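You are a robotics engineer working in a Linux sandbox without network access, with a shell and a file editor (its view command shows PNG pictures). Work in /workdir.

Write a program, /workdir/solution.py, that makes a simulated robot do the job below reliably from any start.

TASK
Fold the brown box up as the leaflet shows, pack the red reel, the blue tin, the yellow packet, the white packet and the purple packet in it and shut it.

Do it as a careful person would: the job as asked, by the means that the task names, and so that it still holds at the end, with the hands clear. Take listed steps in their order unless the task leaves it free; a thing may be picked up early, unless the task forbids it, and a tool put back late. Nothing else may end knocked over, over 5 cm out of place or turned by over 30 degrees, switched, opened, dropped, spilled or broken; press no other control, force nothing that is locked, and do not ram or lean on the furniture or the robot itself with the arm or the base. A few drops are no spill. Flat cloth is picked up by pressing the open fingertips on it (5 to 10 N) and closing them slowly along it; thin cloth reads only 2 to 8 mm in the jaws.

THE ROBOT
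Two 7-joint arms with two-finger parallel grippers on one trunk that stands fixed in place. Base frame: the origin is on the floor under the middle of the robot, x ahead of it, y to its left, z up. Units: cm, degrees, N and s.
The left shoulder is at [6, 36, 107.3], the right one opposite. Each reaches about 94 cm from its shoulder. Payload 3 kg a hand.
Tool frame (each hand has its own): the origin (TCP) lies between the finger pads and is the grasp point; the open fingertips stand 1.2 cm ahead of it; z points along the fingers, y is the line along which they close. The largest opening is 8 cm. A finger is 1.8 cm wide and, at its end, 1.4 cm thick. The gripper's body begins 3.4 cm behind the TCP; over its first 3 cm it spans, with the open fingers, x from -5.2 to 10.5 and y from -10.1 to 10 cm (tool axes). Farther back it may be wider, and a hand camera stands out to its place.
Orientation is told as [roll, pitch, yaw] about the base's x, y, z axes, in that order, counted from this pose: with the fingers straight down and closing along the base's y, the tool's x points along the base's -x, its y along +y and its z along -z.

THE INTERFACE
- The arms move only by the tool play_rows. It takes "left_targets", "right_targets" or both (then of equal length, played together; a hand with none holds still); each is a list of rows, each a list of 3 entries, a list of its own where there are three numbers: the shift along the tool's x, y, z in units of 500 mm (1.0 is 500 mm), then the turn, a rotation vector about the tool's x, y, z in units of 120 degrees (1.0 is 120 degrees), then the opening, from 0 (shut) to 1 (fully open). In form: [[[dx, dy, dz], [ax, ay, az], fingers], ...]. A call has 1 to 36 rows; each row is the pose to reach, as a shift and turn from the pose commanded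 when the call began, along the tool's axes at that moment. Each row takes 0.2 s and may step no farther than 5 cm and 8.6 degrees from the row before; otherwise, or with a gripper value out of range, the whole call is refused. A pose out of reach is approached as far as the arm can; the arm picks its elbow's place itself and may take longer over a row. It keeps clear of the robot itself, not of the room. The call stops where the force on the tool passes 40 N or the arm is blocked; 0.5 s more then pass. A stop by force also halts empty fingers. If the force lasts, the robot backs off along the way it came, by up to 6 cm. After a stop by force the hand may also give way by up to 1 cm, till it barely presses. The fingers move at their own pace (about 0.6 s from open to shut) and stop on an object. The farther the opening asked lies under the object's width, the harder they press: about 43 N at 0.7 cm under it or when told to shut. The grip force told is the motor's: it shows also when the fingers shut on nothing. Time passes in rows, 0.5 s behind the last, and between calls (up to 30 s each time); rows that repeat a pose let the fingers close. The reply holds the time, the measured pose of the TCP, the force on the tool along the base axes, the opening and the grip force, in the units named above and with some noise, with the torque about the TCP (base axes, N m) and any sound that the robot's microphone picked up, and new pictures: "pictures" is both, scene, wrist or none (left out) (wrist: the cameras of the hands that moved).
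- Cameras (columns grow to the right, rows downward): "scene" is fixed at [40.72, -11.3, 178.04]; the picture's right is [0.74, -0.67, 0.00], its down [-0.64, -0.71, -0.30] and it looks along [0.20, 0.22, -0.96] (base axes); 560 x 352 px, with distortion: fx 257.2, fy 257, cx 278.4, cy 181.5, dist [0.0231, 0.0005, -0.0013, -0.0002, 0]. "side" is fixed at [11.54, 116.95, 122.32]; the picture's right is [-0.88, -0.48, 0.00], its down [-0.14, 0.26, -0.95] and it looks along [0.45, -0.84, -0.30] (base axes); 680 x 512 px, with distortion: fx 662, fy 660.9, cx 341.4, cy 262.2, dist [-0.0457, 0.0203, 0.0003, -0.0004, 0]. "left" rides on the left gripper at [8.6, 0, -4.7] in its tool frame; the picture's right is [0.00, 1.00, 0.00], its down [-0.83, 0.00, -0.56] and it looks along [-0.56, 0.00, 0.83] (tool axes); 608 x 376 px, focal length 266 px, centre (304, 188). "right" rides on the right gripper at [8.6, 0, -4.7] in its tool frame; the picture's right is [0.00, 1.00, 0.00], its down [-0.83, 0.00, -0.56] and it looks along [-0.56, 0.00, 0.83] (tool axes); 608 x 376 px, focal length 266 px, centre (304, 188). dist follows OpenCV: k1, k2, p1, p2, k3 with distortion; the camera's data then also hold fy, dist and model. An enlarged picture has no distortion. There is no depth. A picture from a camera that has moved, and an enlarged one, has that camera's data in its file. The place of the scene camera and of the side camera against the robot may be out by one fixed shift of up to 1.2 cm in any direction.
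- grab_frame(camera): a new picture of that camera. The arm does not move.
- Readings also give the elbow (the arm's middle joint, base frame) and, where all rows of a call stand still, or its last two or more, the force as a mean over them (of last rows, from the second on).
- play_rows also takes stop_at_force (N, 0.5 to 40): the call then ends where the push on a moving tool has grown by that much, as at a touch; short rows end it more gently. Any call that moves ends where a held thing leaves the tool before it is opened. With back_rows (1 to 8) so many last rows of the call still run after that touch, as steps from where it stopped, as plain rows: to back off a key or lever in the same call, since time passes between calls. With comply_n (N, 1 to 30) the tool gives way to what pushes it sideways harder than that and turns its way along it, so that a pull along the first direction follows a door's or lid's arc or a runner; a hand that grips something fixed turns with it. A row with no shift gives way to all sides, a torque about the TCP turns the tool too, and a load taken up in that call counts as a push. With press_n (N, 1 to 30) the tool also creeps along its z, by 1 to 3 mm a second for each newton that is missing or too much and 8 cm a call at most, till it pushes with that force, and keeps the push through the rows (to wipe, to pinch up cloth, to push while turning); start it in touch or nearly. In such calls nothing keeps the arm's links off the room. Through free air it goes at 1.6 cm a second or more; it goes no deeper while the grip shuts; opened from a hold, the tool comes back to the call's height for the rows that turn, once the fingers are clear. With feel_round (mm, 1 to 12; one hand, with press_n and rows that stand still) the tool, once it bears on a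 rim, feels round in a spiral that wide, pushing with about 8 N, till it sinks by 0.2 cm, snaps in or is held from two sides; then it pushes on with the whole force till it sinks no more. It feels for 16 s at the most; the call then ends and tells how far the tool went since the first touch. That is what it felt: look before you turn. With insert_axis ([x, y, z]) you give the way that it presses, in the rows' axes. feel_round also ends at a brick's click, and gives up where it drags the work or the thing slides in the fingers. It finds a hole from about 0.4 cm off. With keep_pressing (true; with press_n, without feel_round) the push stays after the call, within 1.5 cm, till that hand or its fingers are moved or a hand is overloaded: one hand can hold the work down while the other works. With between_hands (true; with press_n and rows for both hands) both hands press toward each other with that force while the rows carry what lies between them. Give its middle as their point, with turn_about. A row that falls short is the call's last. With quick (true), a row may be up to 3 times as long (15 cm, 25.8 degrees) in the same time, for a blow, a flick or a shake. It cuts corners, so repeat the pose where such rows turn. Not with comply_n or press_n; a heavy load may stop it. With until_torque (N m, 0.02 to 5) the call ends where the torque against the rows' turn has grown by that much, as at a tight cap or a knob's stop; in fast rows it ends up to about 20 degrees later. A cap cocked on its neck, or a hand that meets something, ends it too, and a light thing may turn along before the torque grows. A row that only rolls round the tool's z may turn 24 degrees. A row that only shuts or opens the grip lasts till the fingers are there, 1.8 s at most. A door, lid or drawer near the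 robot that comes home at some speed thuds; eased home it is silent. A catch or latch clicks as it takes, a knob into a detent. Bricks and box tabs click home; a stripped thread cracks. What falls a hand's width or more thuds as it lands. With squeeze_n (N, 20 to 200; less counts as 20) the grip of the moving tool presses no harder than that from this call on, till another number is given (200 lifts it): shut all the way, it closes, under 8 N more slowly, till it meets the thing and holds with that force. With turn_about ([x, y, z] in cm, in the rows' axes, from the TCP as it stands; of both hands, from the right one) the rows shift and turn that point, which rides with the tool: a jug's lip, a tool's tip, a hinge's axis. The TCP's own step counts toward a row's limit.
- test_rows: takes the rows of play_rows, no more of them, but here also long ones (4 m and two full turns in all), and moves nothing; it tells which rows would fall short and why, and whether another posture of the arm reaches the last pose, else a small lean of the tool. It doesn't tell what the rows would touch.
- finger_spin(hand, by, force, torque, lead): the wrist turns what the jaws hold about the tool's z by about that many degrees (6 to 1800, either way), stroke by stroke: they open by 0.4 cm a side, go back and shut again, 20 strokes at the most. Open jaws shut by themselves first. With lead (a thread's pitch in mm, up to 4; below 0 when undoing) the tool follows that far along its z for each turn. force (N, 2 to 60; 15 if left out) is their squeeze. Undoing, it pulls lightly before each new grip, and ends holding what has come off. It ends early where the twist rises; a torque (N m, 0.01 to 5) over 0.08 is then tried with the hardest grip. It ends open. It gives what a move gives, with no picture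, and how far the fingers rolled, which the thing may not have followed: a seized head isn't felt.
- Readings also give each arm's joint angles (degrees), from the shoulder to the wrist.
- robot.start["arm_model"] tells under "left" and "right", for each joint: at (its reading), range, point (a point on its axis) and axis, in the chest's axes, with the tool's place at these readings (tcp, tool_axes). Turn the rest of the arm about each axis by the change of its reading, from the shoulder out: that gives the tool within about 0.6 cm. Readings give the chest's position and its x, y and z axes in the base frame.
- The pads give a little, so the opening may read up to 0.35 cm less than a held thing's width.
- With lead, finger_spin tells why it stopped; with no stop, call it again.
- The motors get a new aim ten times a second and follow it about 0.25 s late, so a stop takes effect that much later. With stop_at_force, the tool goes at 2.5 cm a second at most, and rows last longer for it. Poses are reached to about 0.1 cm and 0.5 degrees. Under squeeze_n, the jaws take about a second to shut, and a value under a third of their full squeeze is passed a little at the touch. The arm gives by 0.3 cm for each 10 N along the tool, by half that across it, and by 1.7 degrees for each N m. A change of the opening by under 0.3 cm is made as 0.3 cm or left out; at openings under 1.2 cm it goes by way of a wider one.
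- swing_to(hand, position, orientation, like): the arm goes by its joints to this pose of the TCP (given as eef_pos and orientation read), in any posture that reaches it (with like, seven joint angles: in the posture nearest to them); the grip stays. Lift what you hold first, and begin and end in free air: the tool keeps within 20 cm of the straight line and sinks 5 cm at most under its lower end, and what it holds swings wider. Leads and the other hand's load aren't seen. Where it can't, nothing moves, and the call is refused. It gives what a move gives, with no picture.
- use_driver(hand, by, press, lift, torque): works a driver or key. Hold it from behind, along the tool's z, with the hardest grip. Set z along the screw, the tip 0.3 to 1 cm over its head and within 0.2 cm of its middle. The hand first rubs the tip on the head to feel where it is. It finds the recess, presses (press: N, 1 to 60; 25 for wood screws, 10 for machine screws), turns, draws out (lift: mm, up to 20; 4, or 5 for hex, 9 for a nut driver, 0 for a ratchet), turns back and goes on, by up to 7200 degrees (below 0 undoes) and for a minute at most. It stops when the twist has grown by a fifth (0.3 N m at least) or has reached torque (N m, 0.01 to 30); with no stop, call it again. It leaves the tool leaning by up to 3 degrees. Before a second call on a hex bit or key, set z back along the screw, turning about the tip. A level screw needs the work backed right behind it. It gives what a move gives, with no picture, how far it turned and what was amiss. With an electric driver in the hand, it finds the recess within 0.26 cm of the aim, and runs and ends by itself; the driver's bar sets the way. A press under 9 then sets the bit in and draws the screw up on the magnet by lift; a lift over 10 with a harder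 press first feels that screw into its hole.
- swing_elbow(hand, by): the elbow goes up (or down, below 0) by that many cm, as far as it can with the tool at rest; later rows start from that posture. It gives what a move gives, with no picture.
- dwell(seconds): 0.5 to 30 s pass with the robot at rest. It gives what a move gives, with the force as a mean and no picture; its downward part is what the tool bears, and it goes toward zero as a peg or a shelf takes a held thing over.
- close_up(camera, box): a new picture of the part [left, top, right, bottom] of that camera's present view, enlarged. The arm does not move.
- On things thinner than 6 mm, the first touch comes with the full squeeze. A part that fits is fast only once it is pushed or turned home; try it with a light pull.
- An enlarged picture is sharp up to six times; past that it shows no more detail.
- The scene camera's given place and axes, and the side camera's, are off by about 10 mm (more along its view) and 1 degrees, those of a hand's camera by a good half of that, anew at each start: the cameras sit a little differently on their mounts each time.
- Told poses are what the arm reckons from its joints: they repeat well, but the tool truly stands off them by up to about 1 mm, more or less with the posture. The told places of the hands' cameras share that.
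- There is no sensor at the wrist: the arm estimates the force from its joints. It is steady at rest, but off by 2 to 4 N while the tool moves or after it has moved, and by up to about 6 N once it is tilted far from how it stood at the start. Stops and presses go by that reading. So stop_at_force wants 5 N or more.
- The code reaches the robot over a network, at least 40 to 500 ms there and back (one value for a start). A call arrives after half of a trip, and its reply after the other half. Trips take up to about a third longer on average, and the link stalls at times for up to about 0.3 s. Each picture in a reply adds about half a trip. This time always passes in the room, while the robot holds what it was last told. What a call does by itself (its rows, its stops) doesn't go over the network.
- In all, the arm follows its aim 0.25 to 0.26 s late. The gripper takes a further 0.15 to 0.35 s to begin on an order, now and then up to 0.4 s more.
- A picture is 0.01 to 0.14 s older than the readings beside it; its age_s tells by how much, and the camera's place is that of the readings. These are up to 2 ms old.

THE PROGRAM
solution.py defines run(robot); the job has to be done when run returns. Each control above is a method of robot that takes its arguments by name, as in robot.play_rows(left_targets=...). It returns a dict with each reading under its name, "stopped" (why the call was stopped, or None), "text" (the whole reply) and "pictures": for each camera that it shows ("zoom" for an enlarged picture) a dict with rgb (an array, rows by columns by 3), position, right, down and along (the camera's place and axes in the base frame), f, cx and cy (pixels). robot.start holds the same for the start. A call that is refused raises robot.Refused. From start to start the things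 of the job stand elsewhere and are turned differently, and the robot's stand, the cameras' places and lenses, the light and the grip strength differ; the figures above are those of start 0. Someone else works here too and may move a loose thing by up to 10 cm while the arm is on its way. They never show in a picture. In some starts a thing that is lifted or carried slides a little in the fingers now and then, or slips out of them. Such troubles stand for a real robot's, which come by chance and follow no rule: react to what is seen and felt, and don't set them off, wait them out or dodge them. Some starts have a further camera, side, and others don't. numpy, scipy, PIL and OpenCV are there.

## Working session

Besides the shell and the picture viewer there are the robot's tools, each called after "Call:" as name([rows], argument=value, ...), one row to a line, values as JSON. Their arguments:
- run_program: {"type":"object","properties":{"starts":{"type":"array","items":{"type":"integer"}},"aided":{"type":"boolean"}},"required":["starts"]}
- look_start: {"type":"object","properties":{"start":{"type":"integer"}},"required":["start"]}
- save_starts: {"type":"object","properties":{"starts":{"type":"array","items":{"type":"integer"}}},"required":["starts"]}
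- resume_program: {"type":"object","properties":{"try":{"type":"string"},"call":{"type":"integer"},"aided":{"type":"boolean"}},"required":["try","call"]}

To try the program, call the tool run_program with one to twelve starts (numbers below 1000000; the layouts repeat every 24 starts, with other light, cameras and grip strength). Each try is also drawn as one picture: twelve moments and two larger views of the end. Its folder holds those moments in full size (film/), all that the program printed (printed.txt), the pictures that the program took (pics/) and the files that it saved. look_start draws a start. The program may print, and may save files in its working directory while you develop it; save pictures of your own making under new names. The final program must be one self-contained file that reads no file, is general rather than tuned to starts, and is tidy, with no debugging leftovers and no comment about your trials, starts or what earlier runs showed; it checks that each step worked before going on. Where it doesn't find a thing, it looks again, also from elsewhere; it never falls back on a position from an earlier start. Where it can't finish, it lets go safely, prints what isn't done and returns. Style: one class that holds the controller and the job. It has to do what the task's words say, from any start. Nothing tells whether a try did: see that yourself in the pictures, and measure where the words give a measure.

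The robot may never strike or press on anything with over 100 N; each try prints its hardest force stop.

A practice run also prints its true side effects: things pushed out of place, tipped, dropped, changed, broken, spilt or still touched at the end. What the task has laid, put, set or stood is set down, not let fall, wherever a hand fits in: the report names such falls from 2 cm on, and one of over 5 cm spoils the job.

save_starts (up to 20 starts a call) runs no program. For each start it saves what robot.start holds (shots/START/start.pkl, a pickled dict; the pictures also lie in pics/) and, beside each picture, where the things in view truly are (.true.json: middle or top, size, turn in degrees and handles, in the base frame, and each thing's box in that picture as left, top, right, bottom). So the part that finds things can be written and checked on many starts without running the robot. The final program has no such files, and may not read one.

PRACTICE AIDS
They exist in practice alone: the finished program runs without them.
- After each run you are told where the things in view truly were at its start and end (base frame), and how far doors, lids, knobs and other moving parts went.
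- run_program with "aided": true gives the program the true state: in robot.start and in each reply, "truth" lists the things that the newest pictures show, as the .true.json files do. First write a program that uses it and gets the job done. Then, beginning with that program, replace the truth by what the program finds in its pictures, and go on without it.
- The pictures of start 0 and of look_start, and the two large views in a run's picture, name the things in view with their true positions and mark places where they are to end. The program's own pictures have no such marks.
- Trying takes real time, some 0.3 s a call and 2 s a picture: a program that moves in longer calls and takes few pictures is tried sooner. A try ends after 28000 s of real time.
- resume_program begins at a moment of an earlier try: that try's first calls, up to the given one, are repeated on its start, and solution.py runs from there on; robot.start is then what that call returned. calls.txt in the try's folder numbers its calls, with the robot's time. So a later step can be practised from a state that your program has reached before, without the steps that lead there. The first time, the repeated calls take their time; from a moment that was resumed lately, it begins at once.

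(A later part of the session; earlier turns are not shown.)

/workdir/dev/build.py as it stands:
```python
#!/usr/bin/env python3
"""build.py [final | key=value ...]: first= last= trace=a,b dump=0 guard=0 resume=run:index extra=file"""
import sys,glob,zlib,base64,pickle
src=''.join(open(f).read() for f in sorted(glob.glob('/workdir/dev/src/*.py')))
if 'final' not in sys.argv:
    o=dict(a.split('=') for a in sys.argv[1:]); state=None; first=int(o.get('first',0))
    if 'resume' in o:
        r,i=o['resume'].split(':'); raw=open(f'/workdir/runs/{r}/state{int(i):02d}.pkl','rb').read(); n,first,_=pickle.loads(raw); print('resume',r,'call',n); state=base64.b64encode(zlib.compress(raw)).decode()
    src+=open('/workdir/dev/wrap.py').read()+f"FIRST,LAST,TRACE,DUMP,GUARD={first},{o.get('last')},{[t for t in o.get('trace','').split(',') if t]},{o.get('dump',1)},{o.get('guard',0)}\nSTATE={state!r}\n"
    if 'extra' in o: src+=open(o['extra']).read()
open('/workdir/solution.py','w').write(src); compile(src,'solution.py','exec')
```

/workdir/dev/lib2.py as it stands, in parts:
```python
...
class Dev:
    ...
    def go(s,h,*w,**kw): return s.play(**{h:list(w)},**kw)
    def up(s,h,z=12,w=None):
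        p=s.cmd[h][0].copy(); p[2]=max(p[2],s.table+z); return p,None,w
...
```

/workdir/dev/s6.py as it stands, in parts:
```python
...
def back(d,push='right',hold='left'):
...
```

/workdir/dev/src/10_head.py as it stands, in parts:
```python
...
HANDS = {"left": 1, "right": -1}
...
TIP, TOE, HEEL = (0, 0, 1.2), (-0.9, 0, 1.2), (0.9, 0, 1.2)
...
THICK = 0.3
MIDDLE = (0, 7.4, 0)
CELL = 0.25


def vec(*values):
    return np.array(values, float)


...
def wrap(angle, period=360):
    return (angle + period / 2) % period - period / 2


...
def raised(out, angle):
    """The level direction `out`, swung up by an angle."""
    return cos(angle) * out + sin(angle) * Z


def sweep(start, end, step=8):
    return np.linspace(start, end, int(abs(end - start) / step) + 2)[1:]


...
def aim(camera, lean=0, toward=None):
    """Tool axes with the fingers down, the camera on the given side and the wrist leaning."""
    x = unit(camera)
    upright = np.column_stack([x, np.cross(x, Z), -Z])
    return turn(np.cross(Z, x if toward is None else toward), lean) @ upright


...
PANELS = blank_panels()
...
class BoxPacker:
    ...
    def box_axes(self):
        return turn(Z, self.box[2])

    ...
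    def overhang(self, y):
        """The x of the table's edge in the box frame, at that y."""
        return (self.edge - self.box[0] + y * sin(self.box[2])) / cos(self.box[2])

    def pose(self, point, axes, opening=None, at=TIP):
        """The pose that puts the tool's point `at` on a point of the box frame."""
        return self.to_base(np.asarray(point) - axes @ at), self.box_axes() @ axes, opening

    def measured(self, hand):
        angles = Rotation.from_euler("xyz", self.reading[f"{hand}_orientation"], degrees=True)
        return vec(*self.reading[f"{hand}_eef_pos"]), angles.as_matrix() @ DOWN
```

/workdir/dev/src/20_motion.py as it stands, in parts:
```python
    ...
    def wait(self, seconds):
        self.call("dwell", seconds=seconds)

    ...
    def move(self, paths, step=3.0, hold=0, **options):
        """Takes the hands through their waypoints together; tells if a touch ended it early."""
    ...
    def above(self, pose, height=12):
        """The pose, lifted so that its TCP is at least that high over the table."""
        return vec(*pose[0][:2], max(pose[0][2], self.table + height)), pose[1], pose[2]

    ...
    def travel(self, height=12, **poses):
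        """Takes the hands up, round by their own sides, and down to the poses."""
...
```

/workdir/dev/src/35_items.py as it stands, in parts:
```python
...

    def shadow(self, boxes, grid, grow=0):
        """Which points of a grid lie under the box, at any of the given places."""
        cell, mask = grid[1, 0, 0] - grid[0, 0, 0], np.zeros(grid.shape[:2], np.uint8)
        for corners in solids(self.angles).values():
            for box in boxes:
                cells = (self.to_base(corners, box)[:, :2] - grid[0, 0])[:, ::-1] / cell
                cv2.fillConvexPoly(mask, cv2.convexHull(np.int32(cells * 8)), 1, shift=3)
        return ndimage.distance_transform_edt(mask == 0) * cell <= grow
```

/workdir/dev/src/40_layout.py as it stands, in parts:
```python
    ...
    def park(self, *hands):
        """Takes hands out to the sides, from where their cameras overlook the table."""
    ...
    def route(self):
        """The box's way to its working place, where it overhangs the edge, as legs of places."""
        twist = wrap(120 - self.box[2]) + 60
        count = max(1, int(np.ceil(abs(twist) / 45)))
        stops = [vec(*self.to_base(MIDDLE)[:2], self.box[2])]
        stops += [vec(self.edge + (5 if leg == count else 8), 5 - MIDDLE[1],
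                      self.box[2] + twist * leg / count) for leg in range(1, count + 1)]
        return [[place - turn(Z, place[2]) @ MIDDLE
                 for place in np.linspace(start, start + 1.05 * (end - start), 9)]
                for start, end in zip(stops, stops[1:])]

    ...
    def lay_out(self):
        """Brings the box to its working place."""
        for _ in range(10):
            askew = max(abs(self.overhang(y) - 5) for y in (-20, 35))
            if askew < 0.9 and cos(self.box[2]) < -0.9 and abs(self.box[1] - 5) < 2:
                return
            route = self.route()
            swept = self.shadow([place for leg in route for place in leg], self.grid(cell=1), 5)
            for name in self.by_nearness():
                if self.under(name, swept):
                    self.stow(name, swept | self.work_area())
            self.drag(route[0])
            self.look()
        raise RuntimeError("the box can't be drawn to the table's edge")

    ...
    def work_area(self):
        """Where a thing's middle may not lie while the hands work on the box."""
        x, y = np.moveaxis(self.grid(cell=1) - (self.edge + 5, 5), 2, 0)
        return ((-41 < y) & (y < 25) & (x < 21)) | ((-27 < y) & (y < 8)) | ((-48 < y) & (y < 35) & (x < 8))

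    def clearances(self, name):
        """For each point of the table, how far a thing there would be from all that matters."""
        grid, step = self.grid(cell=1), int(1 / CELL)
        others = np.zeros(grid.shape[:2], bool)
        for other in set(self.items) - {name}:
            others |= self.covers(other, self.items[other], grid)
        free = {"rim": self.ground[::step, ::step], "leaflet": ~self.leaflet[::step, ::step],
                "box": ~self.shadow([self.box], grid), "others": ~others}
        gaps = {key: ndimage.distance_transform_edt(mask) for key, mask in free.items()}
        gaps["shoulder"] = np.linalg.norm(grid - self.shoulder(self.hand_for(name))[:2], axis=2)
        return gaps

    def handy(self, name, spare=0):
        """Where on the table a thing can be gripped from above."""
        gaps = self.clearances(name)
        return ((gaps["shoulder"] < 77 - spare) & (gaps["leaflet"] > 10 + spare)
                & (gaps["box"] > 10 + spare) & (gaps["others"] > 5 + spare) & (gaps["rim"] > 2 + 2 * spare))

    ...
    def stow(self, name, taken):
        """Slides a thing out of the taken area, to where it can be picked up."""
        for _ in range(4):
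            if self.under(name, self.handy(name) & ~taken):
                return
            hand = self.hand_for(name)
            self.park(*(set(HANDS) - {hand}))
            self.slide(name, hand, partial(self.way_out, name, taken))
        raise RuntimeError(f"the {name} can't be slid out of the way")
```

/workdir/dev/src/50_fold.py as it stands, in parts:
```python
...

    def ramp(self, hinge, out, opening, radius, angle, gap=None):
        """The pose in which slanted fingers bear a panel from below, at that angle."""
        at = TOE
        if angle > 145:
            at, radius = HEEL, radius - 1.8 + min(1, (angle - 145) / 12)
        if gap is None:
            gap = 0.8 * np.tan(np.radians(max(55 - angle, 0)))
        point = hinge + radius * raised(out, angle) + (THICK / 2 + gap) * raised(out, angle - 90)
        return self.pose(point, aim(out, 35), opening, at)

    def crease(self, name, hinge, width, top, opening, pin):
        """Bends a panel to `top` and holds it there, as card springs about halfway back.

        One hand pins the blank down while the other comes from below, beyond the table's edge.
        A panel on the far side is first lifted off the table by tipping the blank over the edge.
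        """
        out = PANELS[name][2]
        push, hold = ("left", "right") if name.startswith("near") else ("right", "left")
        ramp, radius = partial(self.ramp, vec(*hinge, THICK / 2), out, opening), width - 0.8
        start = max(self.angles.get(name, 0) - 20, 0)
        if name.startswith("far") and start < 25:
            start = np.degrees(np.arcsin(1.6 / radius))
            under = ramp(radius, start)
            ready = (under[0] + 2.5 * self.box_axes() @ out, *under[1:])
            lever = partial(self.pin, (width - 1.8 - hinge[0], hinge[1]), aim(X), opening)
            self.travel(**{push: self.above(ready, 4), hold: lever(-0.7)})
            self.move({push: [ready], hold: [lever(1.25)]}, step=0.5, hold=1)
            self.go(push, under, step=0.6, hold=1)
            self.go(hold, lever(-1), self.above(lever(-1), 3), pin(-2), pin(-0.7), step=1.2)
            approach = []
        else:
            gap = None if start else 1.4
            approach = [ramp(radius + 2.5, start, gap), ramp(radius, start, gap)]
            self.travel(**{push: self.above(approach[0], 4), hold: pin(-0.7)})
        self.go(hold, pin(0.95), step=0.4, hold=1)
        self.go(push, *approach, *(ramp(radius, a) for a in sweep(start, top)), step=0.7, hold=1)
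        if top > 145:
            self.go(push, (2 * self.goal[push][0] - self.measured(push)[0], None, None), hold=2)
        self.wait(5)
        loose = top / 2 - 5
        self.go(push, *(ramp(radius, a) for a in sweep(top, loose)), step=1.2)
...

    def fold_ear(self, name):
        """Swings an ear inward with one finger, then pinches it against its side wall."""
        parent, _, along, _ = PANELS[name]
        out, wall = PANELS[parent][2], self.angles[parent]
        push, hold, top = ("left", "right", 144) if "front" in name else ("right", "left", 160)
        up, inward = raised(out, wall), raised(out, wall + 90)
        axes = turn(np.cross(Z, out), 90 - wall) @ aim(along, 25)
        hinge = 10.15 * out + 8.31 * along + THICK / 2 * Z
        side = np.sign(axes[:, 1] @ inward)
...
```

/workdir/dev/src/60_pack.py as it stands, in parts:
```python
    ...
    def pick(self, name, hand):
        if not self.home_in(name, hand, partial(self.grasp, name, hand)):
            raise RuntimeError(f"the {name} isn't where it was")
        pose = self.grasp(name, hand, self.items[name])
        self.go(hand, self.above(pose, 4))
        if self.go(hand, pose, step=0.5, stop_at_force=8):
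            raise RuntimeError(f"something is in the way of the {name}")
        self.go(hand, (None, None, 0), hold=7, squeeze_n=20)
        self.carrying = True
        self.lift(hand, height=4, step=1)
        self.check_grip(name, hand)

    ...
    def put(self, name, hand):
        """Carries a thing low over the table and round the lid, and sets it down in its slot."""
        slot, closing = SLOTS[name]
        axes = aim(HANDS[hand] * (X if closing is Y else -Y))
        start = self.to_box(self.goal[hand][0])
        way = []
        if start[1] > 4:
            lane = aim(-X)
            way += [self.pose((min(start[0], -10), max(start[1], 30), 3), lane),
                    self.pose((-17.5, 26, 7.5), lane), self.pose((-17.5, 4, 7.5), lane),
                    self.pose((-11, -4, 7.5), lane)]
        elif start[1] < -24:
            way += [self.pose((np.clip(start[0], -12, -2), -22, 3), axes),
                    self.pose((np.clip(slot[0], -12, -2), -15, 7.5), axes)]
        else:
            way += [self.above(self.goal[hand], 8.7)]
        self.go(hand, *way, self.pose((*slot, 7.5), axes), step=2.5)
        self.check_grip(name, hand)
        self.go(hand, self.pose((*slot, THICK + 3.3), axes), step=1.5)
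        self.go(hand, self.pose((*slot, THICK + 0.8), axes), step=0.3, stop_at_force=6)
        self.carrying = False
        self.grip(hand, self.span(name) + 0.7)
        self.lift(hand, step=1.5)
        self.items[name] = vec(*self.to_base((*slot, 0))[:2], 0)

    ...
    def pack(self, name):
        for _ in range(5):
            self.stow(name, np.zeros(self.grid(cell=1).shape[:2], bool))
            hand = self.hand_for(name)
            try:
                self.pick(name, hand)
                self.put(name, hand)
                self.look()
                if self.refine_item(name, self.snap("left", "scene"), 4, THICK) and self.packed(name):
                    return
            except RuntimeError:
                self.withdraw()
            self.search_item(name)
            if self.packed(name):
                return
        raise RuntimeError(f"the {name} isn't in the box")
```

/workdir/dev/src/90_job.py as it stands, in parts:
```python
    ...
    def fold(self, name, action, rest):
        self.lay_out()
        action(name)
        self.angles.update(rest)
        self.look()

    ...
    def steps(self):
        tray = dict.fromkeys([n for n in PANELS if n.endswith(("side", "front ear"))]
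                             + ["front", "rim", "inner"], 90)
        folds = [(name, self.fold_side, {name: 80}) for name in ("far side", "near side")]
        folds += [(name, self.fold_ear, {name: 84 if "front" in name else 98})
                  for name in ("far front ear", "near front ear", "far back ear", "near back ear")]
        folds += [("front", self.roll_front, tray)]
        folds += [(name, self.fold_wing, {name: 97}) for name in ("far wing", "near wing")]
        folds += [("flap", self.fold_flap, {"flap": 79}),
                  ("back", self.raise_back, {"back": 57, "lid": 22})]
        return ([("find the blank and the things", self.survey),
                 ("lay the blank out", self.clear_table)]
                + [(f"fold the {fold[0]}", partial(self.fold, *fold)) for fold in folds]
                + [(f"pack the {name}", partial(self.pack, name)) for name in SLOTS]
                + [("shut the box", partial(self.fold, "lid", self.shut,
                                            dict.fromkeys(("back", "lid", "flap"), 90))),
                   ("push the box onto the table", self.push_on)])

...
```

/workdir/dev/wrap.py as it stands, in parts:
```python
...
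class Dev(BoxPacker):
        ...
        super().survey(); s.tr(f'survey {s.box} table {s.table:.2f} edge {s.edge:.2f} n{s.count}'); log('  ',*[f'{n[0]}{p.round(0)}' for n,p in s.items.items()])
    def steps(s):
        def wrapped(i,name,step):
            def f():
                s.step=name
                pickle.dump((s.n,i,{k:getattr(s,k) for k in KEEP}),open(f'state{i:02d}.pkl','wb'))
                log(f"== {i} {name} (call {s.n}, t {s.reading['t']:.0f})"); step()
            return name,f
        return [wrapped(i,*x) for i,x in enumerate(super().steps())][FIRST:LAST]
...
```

```bash
cd /workdir; python3 - <<'E'
p='dev/src/50_fold.py'; s=open(p).read()
old=s[s.index("    def ramp("):s.index("    def fold_ear(")]
new='''    def ramp(self, hinge, out, opening, radius, angle, gap=None):
        """The pose in which slanted fingers bear a panel from below, at that angle.

        Behind a panel on the far side the hand starts more upright, to stay within reach.
        """
        lean, at = np.interp(angle, (40, 125), (12, 35)) if out[0] < 0 else 35, TOE
        if angle > 145:
            at, radius = HEEL, radius - 1.8 + min(1, (angle - 145) / 12)
        if gap is None:
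            gap = 0.8 * np.tan(np.radians(np.clip(90 - lean - angle, 0, 55)))
        point = hinge + radius * raised(out, angle) + (THICK / 2 + gap) * raised(out, angle - 90)
        return self.pose(point, aim(out, lean), opening, at)

    def bend_far(self, name):
        """Starts the crease of a far panel: it is pinned down while the blank is tipped up."""
        half, y, width = (10.15, 1, 5.3) if "side" in name else (9.7, 22, 4.5)
        pin = partial(self.pin, (1.7 - half - width, y + 4), aim(-X, 12), 3)
        ramp, radius = partial(self.ramp, vec(-half, y - 2, THICK / 2), X, 3), 2 * half + width - 0.8
        ready = ramp(radius + 2.5, 0, 1.4)
        self.travel(left=self.above(ready, 4), right=pin(-0.7))
        self.go("right", pin(0.8), step=0.4, hold=1)
        self.go("left", ready, ramp(radius, 0, 1.4), *(ramp(radius, a) for a in sweep(0, 60)),
                step=1.5, hold=1)
        self.wait(4)
        self.go("left", *(ramp(radius, a) for a in sweep(60, 25)), step=1.8)
        self.move({"left": [*(ramp(radius, a) for a in (20, 15, 10, 5, 0)), ramp(radius, 0, 1.6)],
                   "right": [pin(0.8)] * 4 + [pin(0.4)]}, step=1.2)
        self.go("right", pin(-2), step=0.4)
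        self.move({"left": [ready, self.above(ready)], "right": [self.above(pin(0))]})

    def crease(self, name, hinge, width, top, opening, pin):
        """Bends a panel to `top` and holds it there, as card springs about halfway back.

        One hand pins the blank down. The other comes from below, beyond the table's edge,
        or from behind where the panel already stands up a little.
        """
        out = PANELS[name][2]
        push, hold = ("left", "right") if out[0] > 0 else ("right", "left")
        ramp, radius = partial(self.ramp, vec(*hinge, THICK / 2), out, opening), width - 0.8
        start = max(self.angles.get(name, 0) - 10, 28 if out[0] < 0 else 0)
        under = ramp(radius, start, None if start else 1.4)
        ready = (under[0] + 2.4 * self.box_axes() @ out, *under[1:])
        self.travel(**{push: self.above(ready, 4), hold: pin(-0.7)})
        self.go(hold, pin(0.95), step=0.4, hold=1)
        self.go(push, ready, under, *(ramp(radius, a) for a in sweep(start, top)), step=0.7, hold=1)
        if top > 145:
            self.go(push, (2 * self.goal[push][0] - self.measured(push)[0], None, None), hold=2)
        self.wait(5)
        loose = top / 2 - 5
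        self.go(push, *(ramp(radius, a) for a in sweep(top, loose)), step=1.2)
        clear = ramp(radius + 2.5, loose)
        self.move({push: [clear, self.above(clear)], hold: [pin(-0.7), self.above(pin(0))]})

    def fold_side(self, name):
        out = PANELS[name][2]
        self.crease(name, (10.15 * out[0], -5 * min(out[0], 0)), 5.3, 141, 3,
                    partial(self.pin, (-2.5 * out[0], 1), aim(-out), 8))

    def fold_wing(self, name):
        out = PANELS[name][2]
        self.crease(name, (9.7 * out[0], 23.8), 4.5, 162, 4,
                    partial(self.pin, (-out[0], 22), aim(-out, 12), 4))

    def fold_flap(self, name):
        self.crease(name, (self.overhang(33) + 2.3, 30.25), 4.55, 135, 0,
                    partial(self.pin, (-1, 22), aim(-Y, 12), 8))

'''
s=s.replace(old,new); open(p,'w').write(s)
p='dev/src/10_head.py'; s=open(p).read()
s=s.replace('''MIDDLE = (0, 7.4, 0)
''','''MIDDLE = (0, 7.4, 0)
# The working place of the box: its floor's middle lies this far in from the edge, at this y.
INSET, LATERAL = 4.5, 2.0
'''); open(p,'w').write(s)
p='dev/src/40_layout.py'; s=open(p).read()
s=s.replace("(5 if leg == count else 8), 5 - MIDDLE[1]","(INSET if leg == count else 8), LATERAL - MIDDLE[1]")
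s=s.replace("abs(self.overhang(y) - 5)","abs(self.overhang(y) - INSET)").replace("abs(self.box[1] - 5) < 2","abs(self.box[1] - LATERAL) < 2").replace("(self.edge + 5, 5)","(self.edge + INSET, LATERAL)")
open(p,'w').write(s)
p='dev/src/60_pack.py'; s=open(p).read()
s=s.replace("max(start[1], 30), 3)","max(start[1], 30), 3.4)").replace("-22, 3)","-22, 3.4)").replace("height=4, step=1","height=4.6, step=1")
s=s.replace('''            try:
                self.pick(''','''            self.park(*(set(HANDS) - {hand}))
            try:
                self.pick(''')
open(p,'w').write(s)
p='dev/src/90_job.py'; s=open(p).read()
s=s.replace('''        folds = [(name, self.fold_side, {name: 80}) for name in ("far side", "near side")]
''','''        folds = [("far side", self.bend_far, {"far side": 30})]
        folds += [(name, self.fold_side, {name: 80}) for name in ("far side", "near side")]
''').replace('''tray)]
''','''tray), ("far wing", self.bend_far, {"far wing": 30})]
''')
open(p,'w').write(s)
E
python3 dev/dry.py 0 9 2>&1 | cut -c1-150;  python3 dev/dry.py 2 0 1 2 3 4 5 6 7 8 10 11 12 13 14 15 16 17 18 19 20 21 22 23 | grep -v "^==\|The box" | cut -c1-120
```

```text
LAYOUT 9 53.0
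== 1 lay the blank out (call 1, t 4)
   slide purple packet right [ 65. -38.] -> [ 67. -41.] 4
   drag [ 66.   3. 153.] [ 57.   2. 181.]
   slide blue tin left [93. 43.] -> [80. 45.] 15
   slide purple packet right [ 67. -41.] -> [ 70. -44.] 5
   slide white packet right [ 91. -40.] -> [ 80. -45.] 12
   slide yellow packet left [64. 35.] -> [66. 37.] 4
== 2 fold the far side (call 37, t 104)
== 3 fold the far side (call 47, t 142)
   reach 70.9 right fold_side/crease/travel
   reach 71.7 right fold_side/crease/travel
   reach 72.1 right fold_side/crease/travel
   reach 72.5 right fold_side/crease/travel
   reach 72.8 right fold_side/crease
   reach 71.4 right look/look/travel
== 4 fold the near side (call 55, t 172)
== 5 fold the far front ear (call 64, t 204)
== 6 fold the near front ear (call 77, t 238)
== 7 fold the far back ear (call 90, t 272)
== 8 fold the near back ear (call 104, t 307)
== 9 fold the front (call 118, t 343)
   #127 hands 1.0 apart, row 17/18 in roll_front
== 10 fold the far wing (call 168, t 470)
== 11 fold the far wing (call 178, t 506)
== 12 fold the near wing (call 187, t 538)
== 13 fold the flap (call 197, t 572)
== 14 fold the back (call 205, t 602)
== 15 pack the yellow packet (call 218, t 645)
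== 16 pack the purple packet (call 230, t 679)
== 17 pack the white packet (call 243, t 719)
== 18 pack the red reel (call 256, t 762)
== 19 pack the blue tin (call 268, t 797)
== 20 shut the box (call 280, t 833)
== 21 push the box onto the table (call 294, t 876)
The box is folded, packed and shut.
LAYOUT 0 47.5
   slide purple packet right [ 60. -32.] -> [ 62. -41.] 10
   drag [ 70.  10. 175.] [ 51.   2. 180.]
   slide yellow packet left [90. 45.] -> [81. 35.] 11
   slide purple packet right [ 62. -41.] -> [ 64. -44.] 5
   slide white packet right [ 72. -34.] -> [ 75. -36.] 4
LAYOUT 1 53.4
   slide yellow packet left [74. 19.] -> [67. 36.] 19
   slide blue tin left [57. 19.] -> [60. 44.] 27
   drag [  69.  -10. -171.] [  57.    3. -180.]
   slide purple packet right [ 79. -61.] -> [ 76. -61.] 4
LAYOUT 2 47.1
   slide red reel left [54. 26.] -> [61. 30.] 8
   drag [ 66.  -5. 163.] [ 51.   2. 181.]
   slide red reel left [61. 30.] -> [61. 36.] 8
   slide yellow packet left [86. 16.] -> [80. 22.] 8
LAYOUT 3 44.9
   slide purple packet right [ 68. -24.] -> [ 72. -28.] 6
   drag [ 63.  12. 154.] [ 49.   1. 181.]
  #14 WITHDRAW there is no room for the white packet ['work', 'f', 'clear_table', 'stow', 'slide', 'way_out']
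Stopped: there is no room for the white packet. Not done: lay the blank out
LAYOUT 4 44.9
   slide red reel left [56. 26.] -> [52. 38.] 13
   drag [ 64.   3. 161.] [ 49.   2. 181.]
   slide yellow packet left [92. 35.] -> [80. 31.] 13
LAYOUT 5 46.4
   drag [  62.   -8. -164.] [  50.    2. -181.]
   slide purple packet right [ 61. -57.] -> [ 55. -66.] 10
   slide white packet right [ 74. -57.] -> [ 65. -65.] 10
   slide yellow packet left [54. 33.] -> [54. 39.] 7
   slide blue tin left [85. 23.] -> [81. 28.] 6
LAYOUT 6 46.6
   drag [  68.    1. -164.] [  50.    2. -181.]
   slide red reel left [60. 30.] -> [60. 37.] 8
   slide yellow packet left [85. 23.] -> [80. 22.] 7
LAYOUT 7 46.0
   slide red reel left [53. 22.] -> [61. 37.] 21
   drag [ 69. -16.   7.] [ 59. -10.  52.]
   drag [ 60. -10.  50.] [61. -5. 96.]
   drag [61. -5. 94.] [ 59.   0. 139.]
   drag [ 59.  -0. 137.] [ 50.   2. 182.]
   slide yellow packet left [54. 30.] -> [53. 42.] 14
   slide blue tin left [67. 29.] -> [68. 31.] 3
LAYOUT 8 46.6
   slide white packet right [ 54. -22.] -> [ 54. -47.] 27
   drag [  62.    4. -153.] [  51.    2. -181.]
   slide purple packet right [ 59. -38.] -> [ 65. -43.] 7
LAYOUT 10 44.8
   drag [ 63.   8. 167.] [ 49.   2. 181.]
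   slide red reel left [83. 37.] -> [80. 35.] 4
   slide purple packet right [ 80. -14.] -> [ 76. -27.] 14
LAYOUT 11 46.2
   drag [ 64.  12. 176.] [ 50.   2. 180.]
   slide yellow packet left [85. 42.] -> [79. 44.] 7
   slide purple packet right [ 55. -42.] -> [ 55. -47.] 7
   slide white packet right [ 73. -29.] -> [ 76. -32.] 4
LAYOUT 12 47.4
   drag [  64.   13. -165.] [  51.    1. -181.]
   slide red reel left [84. 26.] -> [80. 28.] 6
LAYOUT 13 44.9
   drag [ 68.  -8. 161.] [ 49.   2. 181.]
   slide purple packet right [ 93. -42.] -> [ 81. -42.] 14
   slide red reel left [56. 31.] -> [59. 34.] 5
   slide blue tin left [66. 26.] -> [68. 30.] 5
   slide yellow packet left [83. 19.] -> [79. 21.] 5
LAYOUT 14 49.6
   slide yellow packet left [61. 16.] -> [74. 28.] 15
   drag [ 70.  -9. 173.] [ 53.   3. 180.]
   slide white packet right [ 87. -50.] -> [ 79. -50.] 9
   slide red reel left [65. 31.] -> [65. 34.] 5
   slide blue tin left [82. 16.] -> [79. 37.] 23
LAYOUT 15 46.3
   drag [ 66.  -1. 148.] [ 50.   2. 182.]
   slide purple packet right [ 61. -41.] -> [ 68. -41.] 9
   slide red reel left [68. 27.] -> [69. 31.] 5
LAYOUT 16 47.4
   slide purple packet right [ 50. -34.] -> [ 55. -47.] 15
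   drag [  62.   -1. -164.] [  51.    2. -181.]
   slide yellow packet left [60. 28.] -> [62. 34.] 8
   slide red reel left [84. 20.] -> [79. 23.] 6
LAYOUT 17 45.0
   drag [  62.   -3. -163.] [  49.    2. -181.]
   slide white packet right [ 52. -46.] -> [ 52. -48.] 4
   slide red reel left [67. 25.] -> [63. 33.] 10
LAYOUT 18 46.0
   drag [ 63.  -2. 174.] [ 50.   2. 180.]
   slide red reel left [55. 32.] -> [60. 35.] 7
   slide blue tin left [82. 18.] -> [79. 18.] 5
   slide yellow packet left [86.  5.] -> [74. 26.] 26
LAYOUT 19 45.8
   slide yellow packet left [76. 37.] -> [69. 44.] 9
   slide white packet right [ 64. -32.] -> [ 61. -40.] 10
   drag [  69.   11. -173.] [  49.    2. -180.]
   slide white packet right [ 61. -40.] -> [ 64. -43.] 5
LAYOUT 20 45.8
   slide white packet right [ 60. -29.] -> [ 61. -41.] 13
   drag [ 67.  13. 167.] [ 49.   1. 181.]
   slide white packet right [ 61. -41.] -> [ 63. -43.] 4
   slide blue tin left [89. 33.] -> [81. 29.] 10
LAYOUT 21 48.3
   slide red reel left [55. 26.] -> [55. 46.] 21
   drag [ 67.  -6. 163.] [ 52.   2. 181.]
   slide white packet right [ 88. -50.] -> [ 80. -50.] 10
   slide purple packet right [ 85. -37.] -> [ 81. -39.] 6
LAYOUT 22 49.4
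   slide blue tin left [63. 27.] -> [64. 28.] 3
   drag [  68.  -12. -168.] [  53.    3. -181.]
   slide purple packet right [ 91. -62.] -> [ 79. -56.] 14
   reach 70.5 right clear_table/stow/slide/slide
   reach 71.0 right clear_table/stow/slide/slide
   reach 71.3 right clear_table/stow/slide/slide
   slide blue tin left [64. 28.] -> [68. 32.] 6
   slide yellow packet left [87. 18.] -> [79. 29.] 12
LAYOUT 23 43.6
   slide blue tin left [58. 16.] -> [58. 31.] 17
   drag [  62.   -9. -172.] [  47.    3. -180.]
   slide purple packet right [ 82. -48.] -> [ 80. -49.] 4
   slide blue tin left [58. 31.] -> [59. 35.] 5
   slide red reel left [67. 26.] -> [69. 29.] 4
   slide yellow packet left [79. 10.] -> [76. 18.] 10
```

```bash
cd /workdir; python3 - <<'E'
p='dev/src/50_fold.py'; s=open(p).read()
s=s.replace("(40, 125), (12, 35)","(40, 125), (10, 35)").replace("under[0] + 2.4 * self.box_axes() @ out","under[0] + (1.5 if start else 2.5) * self.box_axes() @ out").replace("aim(-X, 12), 3)","aim(-X, 10), 3)")
open(p,'w').write(s)
p='dev/src/35_items.py'; s=open(p).read()
s=s.replace('''    def shadow(self, boxes, grid, grow=0):
        """Which points of a grid lie under the box, at any of the given places."""''','''    def shadow(self, boxes, grid, grow=0, height=0):
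        """Which points of a grid lie under panels of that height, with the box at any place given."""''').replace('''            for box in boxes:
''','''            for box in boxes if corners[:, 2].max() > height else ():
''')
open(p,'w').write(s)
p='dev/src/40_layout.py'; s=open(p).read()
s=s.replace('''"others": ~others}''','''"others": ~others,
                "walls": ~self.shadow([self.box], grid, height=4)}''').replace('''& (gaps["box"] > 10 + spare) &''','''& (gaps["walls"] > 9 + spare) & (gaps["box"] > 2 + spare) &''')
open(p,'w').write(s)
p='dev/wrap.py'; s=open(p).read()
s=s.replace('''    def steps(s):''','''    def fold(s,name,*a,**k):
        super().fold(name,*a,**k)
        t=s.T.get('brown box '+{'front':'front wall','back':'back wall','flap':'lid flap'}.get(name,name.replace('far','left').replace('near','right').replace('wing','lid wing')))
        if t and abs(t['now']-s.angles[name])>20: raise RuntimeError(f"dev: {name} at {t['now']}")
    def steps(s):''')
open(p,'w').write(s)
E
python3 dev/dry.py 5 9 | cut -c1-120; python3 dev/build.py last=9 trace=bend_far,crease
```

```text
LAYOUT 9 53.0
== 1 lay the blank out (call 1, t 4)
   slide purple packet right [ 65. -38.] -> [ 67. -41.] 4
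   drag [ 66.   3. 153.] [ 57.   2. 181.]
   slide blue tin left [93. 43.] -> [80. 45.] 15
   slide white packet right [ 91. -40.] -> [ 80. -45.] 12
   slide yellow packet left [64. 35.] -> [66. 37.] 4
== 2 fold the far side (call 31, t 93)
== 3 fold the far side (call 41, t 131)
   reach 70.6 right fold_side/crease/travel
   reach 71.0 right fold_side/crease/travel
   reach 71.3 right fold_side/crease
   reach 71.8 right fold_side/crease
   reach 72.2 right fold_side/crease
   reach 70.9 right look/look/travel
== 4 fold the near side (call 49, t 160)
The box is folded, packed and shut.
```

Call:
run_program(starts=[9,18], aided=true)

```text
start 9: the program ran to its end; ended at 182 s after 83 calls; force stops 0; side effects: none; picture: runs/047_start9/film.png
truly, at the start (base frame, cm): brown box middle [66.5, 3.1, 74.1], turned 153.0 degrees; red reel middle [76.9, 34.7, 74.9], turned -82.0 degrees; brown box inside top [66.4, 2.9, 74.3], turned 153.0 degrees; blue tin middle [93.0, 42.9, 74.9], turned 72.0 degrees; yellow packet middle [64.1, 34.8, 74.9], turned -116.0 degrees; white packet middle [90.7, -40.4, 74.8], turned -73.0 degrees; purple packet middle [64.8, -38.2, 74.9], turned -97.0 degrees; brown box left lid wing middle [66.8, -22.3, 74.1], turned to 0.0 degrees (shut 90.0, open 0.0); brown box lid middle [56.5, -16.6, 74.1], turned to -0.0 degrees (shut 90.0, open 0.0); brown box lid flap middle [51.8, -25.9, 74.1], turned to 0.0 degrees (shut 90.0, open 0.0); brown box left back ear middle [72.8, -12.7, 74.1], turned to 0.0 degrees (shut 90.0, open 0.0); brown box back wall middle [61.3, -7.0, 74.1], turned to -0.0 degrees (shut 90.0, open 0.0); brown box right lid wing middle [45.8, -11.6, 74.1], turned to 0.0 degrees (shut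 90.0, open 0.0); brown box right back ear middle [50.0, -1.1, 74.1], turned to 0.0 degrees (shut 90.0, open 0.0); brown box left side middle [77.9, -2.7, 74.1], turned to 0.0 degrees (shut 90.0, open 0.0); brown box right side middle [55.0, 8.9, 74.1], turned to 0.0 degrees (shut 90.0, open 0.0)
truly, at the end (base frame, cm): brown box middle [56.1, 2.0, 74.2], turned 179.0 degrees; red reel middle [76.9, 34.7, 74.9], turned -82.0 degrees; brown box inside top [56.1, 1.8, 74.3], turned 179.0 degrees; blue tin middle [80.8, 44.9, 74.9], turned 72.0 degrees; yellow packet middle [64.1, 34.8, 74.9], turned -116.0 degrees; white packet middle [80.3, -44.7, 74.8], turned -73.0 degrees; purple packet middle [65.4, -40.6, 74.9], turned -97.0 degrees; brown box left lid wing middle [67.5, -20.7, 74.2], turned to 0.0 degrees (shut 90.0, open 0.0); brown box lid flap middle [55.5, -30.5, 74.2], turned to 0.0 degrees (shut 90.0, open 0.0); brown box lid middle [55.7, -20.2, 74.1], turned to 0.0 degrees (shut 90.0, open 0.0); brown box left back ear middle [68.7, -9.5, 74.2], turned to 0.0 degrees (shut 90.0, open 0.0); brown box back wall middle [55.9, -9.4, 74.2], turned to -0.0 degrees (shut 90.0, open 0.0); brown box right lid wing middle [43.9, -20.3, 74.1], turned to -0.0 degrees (shut 90.0, open 0.0); brown box left side middle [68.9, 1.7, 74.2], turned to 0.0 degrees (shut 90.0, open 0.0); brown box right back ear middle [43.1, -9.1, 74.2], turned to 0.0 degrees (shut 90.0, open 0.0); brown box right front ear middle [43.5, 13.4, 74.2], turned to 0.0 degrees (shut 90.0, open 0.0)
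truly, parts that move: brown box left lid wing turns from 90 (shut) to 0 (open) degrees: 0 at the start, 0 to 0 on the way, 0 at the end; brown box lid turns from 90 (shut) to 0 (open) degrees: -0 at the start, -0 to -0 on the way, 0 at the end; brown box lid flap turns from 90 (shut) to 0 (open) degrees: 0 at the start, 0 to 0 on the way, 0 at the end; brown box left back ear turns from 90 (shut) to 0 (open) degrees: 0 at the start, 0 to 0 on the way, 0 at the end; brown box back wall turns from 90 (shut) to 0 (open) degrees: -0 at the start, -0 to -0 on the way, -0 at the end; brown box right lid wing turns from 90 (shut) to 0 (open) degrees: 0 at the start, 0 to 0 on the way, -0 at the end; brown box right back ear turns from 90 (shut) to 0 (open) degrees: 0 at the start, 0 to 0 on the way, 0 at the end; brown box left side turns from 90 (shut) to 0 (open) degrees: 0 at the start, 0 to 0 on the way, 0 at the end
Stopped: a pose is out of reach. Not done: fold the far side, fold the far side, fold the near side, fold the far front ear, fold the near front ear, fold the far back ear, fold the near back ear

start 18: the program ran to its end; ended at 92 s after 51 calls; force stops 1, the hardest at 82 N; side effects: none; picture: runs/047_start18/film.png
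truly, at the start (base frame, cm): brown box middle [62.7, -2.3, 74.1], turned 174.0 degrees; red reel middle [55.1, 31.9, 74.9], turned 101.0 degrees; brown box inside top [62.7, -2.5, 74.3], turned 174.0 degrees; blue tin middle [82.2, 17.5, 74.9], turned 138.0 degrees; yellow packet middle [85.5, 4.7, 74.9], turned -98.0 degrees; white packet middle [63.6, -46.1, 74.8], turned -78.0 degrees; purple packet middle [74.8, -43.0, 74.9], turned 38.0 degrees; brown box lid middle [60.4, -24.3, 74.1], turned to 0.0 degrees (shut 90.0, open 0.0); brown box inner wall middle [64.5, 14.8, 74.1], turned to -0.0 degrees (shut 90.0, open 0.0); brown box wall top middle [64.2, 11.9, 74.1], turned to -0.0 degrees (shut 90.0, open 0.0); brown box front wall middle [63.8, 9.0, 74.1], turned to -0.0 degrees (shut 90.0, open 0.0); brown box lid flap middle [59.3, -34.6, 74.1], turned to 0.0 degrees (shut 90.0, open 0.0); brown box right front ear middle [51.1, 10.2, 74.1], turned to -0.0 degrees (shut 90.0, open 0.0); brown box back wall middle [61.5, -13.6, 74.1], turned to -0.0 degrees (shut 90.0, open 0.0); brown box right lid wing middle [48.7, -23.5, 74.1], turned to 0.0 degrees (shut 90.0, open 0.0); brown box left lid wing middle [72.1, -25.9, 74.1], turned to 0.0 degrees (shut 90.0, open 0.0)
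truly, at the end (base frame, cm): brown box middle [51.0, 1.9, 74.2], turned 180.0 degrees; red reel middle [56.2, 31.0, 74.9], turned 100.0 degrees; brown box inside top [51.0, 1.7, 74.3], turned 180.0 degrees; blue tin middle [82.2, 17.5, 74.9], turned 138.0 degrees; yellow packet middle [85.5, 4.7, 74.9], turned -98.0 degrees; white packet middle [63.6, -46.1, 74.8], turned -78.0 degrees; purple packet middle [74.8, -43.0, 74.9], turned 38.0 degrees; brown box inner wall middle [51.0, 19.1, 74.2], turned to 0.0 degrees (shut 90.0, open 0.0); brown box wall top middle [51.0, 16.2, 74.2], turned to 0.0 degrees (shut 90.0, open 0.0); brown box front wall middle [51.0, 13.2, 74.2], turned to 0.0 degrees (shut 90.0, open 0.0); brown box left front ear middle [63.8, 13.1, 74.2], turned to 0.1 degrees (shut 90.0, open 0.0); brown box right front ear middle [38.2, 13.2, 74.2], turned to 0.0 degrees (shut 90.0, open 0.0); brown box left side middle [63.8, 1.8, 74.2], turned to 0.0 degrees (shut 90.0, open 0.0); brown box right side middle [38.1, 1.9, 74.2], turned to 0.0 degrees (shut 90.0, open 0.0); brown box back wall middle [50.9, -9.5, 74.2], turned to -0.0 degrees (shut 90.0, open 0.0); brown box left back ear middle [63.7, -9.4, 74.2], turned to 0.0 degrees (shut 90.0, open 0.0)
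truly, parts that move: brown box lid turns from 90 (shut) to 0 (open) degrees: 0 at the start, 0 to 0 on the way, 0 at the end; brown box inner wall turns from 90 (shut) to 0 (open) degrees: -0 at the start, -0 to -0 on the way, 0 at the end; brown box wall top turns from 90 (shut) to 0 (open) degrees: -0 at the start, -0 to -0 on the way, 0 at the end; brown box front wall turns from 90 (shut) to 0 (open) degrees: -0 at the start, -0 to -0 on the way, 0 at the end; brown box lid flap turns from 90 (shut) to 0 (open) degrees: 0 at the start, 0 to 0 on the way, 0 at the end; brown box right front ear turns from 90 (shut) to 0 (open) degrees: -0 at the start, -0 to -0 on the way, 0 at the end; brown box back wall turns from 90 (shut) to 0 (open) degrees: -0 at the start, -0.1 to -0 on the way, -0 at the end; brown box right lid wing turns from 90 (shut) to 0 (open) degrees: 0 at the start, 0 to 0 on the way, 0 at the end
Stopped: a hand was stopped. Not done: lay the blank out, fold the far side, fold the far side, fold the near side, fold the far front ear, fold the near front ear, fold the far back ear, fold the near back ear
```

```bash
cd /workdir; cat runs/047_start9/log.txt | tail -80; echo ------; cat runs/047_start18/log.txt | tail -60
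```

```text
== 0 find the blank and the things (call 0, t 0)
  #18 t26 survey [ 66.56   3.14 153.  ] table 74.18 edge 51.23 n1767 [66.5, 3.1, 74.1] 153.0 0 
   w[ 91. -41. 105.] b[93. 43.  0.] p[ 65. -38.  90.] r[77. 35.  0.] y[64. 35. 60.]
== 1 lay the blank out (call 18, t 26)
  #31 t65 look [ 58.14   2.45 173.87] n508 [58.1, 2.3, 74.2] 174.0 0 
  #40 t81 look [ 56.83   2.15 177.23] n507 [56.7, 2.1, 74.2] 177.0 0 
  #49 t97 look [ 56.19   2.03 178.87] n476 [56.1, 2.0, 74.2] 179.0 0 
   #53 home_in blue tin True [92.95 43.    0.  ] [93.0, 42.9, 74.9] 72.0 0
   #58 slide blue tin True [80.82 45.    0.  ] [80.8, 44.9, 74.9] 72.0 0
   #63 home_in white packet True [ 90.6  -40.25 108.  ] [90.7, -40.4, 74.8] -73.0 0
   #68 slide white packet True [ 80.17 -44.68 108.  ] [80.3, -44.7, 74.8] -73.0 0
   #72 home_in purple packet True [ 64.75 -38.25  82.  ] [64.8, -38.2, 74.9] -97.0 0
   #77 slide purple packet True [ 65.42 -40.58  84.  ] [65.4, -40.6, 74.9] -97.0 0
== 2 fold the far side (call 77, t 171)
   #78 ! bend_far/travel: left hand out of reach, approached as far as the arm can: row 10 (row 10: the arm would meet the robot's body; short by 1.9 cm and 2.0 degrees)
  #78 WITHDRAW a pose is out of reach ['f', 'fold', 'fold', 'bend_far', 'travel', 'move']
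  #79 t175  [56.1, 2.0, 74.2] 179.0 0 
END call 83 t 182
------
== 0 find the blank and the things (call 0, t 0)
  #18 t20 survey [ 62.77  -2.25 174.06] table 74.01 edge 46.23 n1800 [62.7, -2.3, 74.1] 174.0 0 
   w[ 64. -46. 105.] b[82. 18.  0.] y[86.  5. 90.] p[ 75. -43.  45.] r[55. 32.  0.]
== 1 lay the blank out (call 18, t 20)
  #30 t51 look [ 51.53   2.04 178.86] n531 [51.5, 1.9, 74.2] 179.0 0 
  #39 t65 look [ 51.02   1.96 179.69] n545 [51.0, 1.9, 74.2] 180.0 0 
   #43 home_in red reel True [55.25 32.    0.  ] [55.1, 31.9, 74.9] 101.0 0
   #46 ! clear_table/stow/slide: stopped in row 5 (left hand): the force on the tool passed its limit at 82 N (the readings are from after the stop); the commanded pose is now the measured one
  #46 WITHDRAW a hand was stopped ['f', 'clear_table', 'stow', 'slide', 'go', 'move']
  #47 t86  [51.0, 1.9, 74.2] 180.0 0 
END call 51 t 92
```

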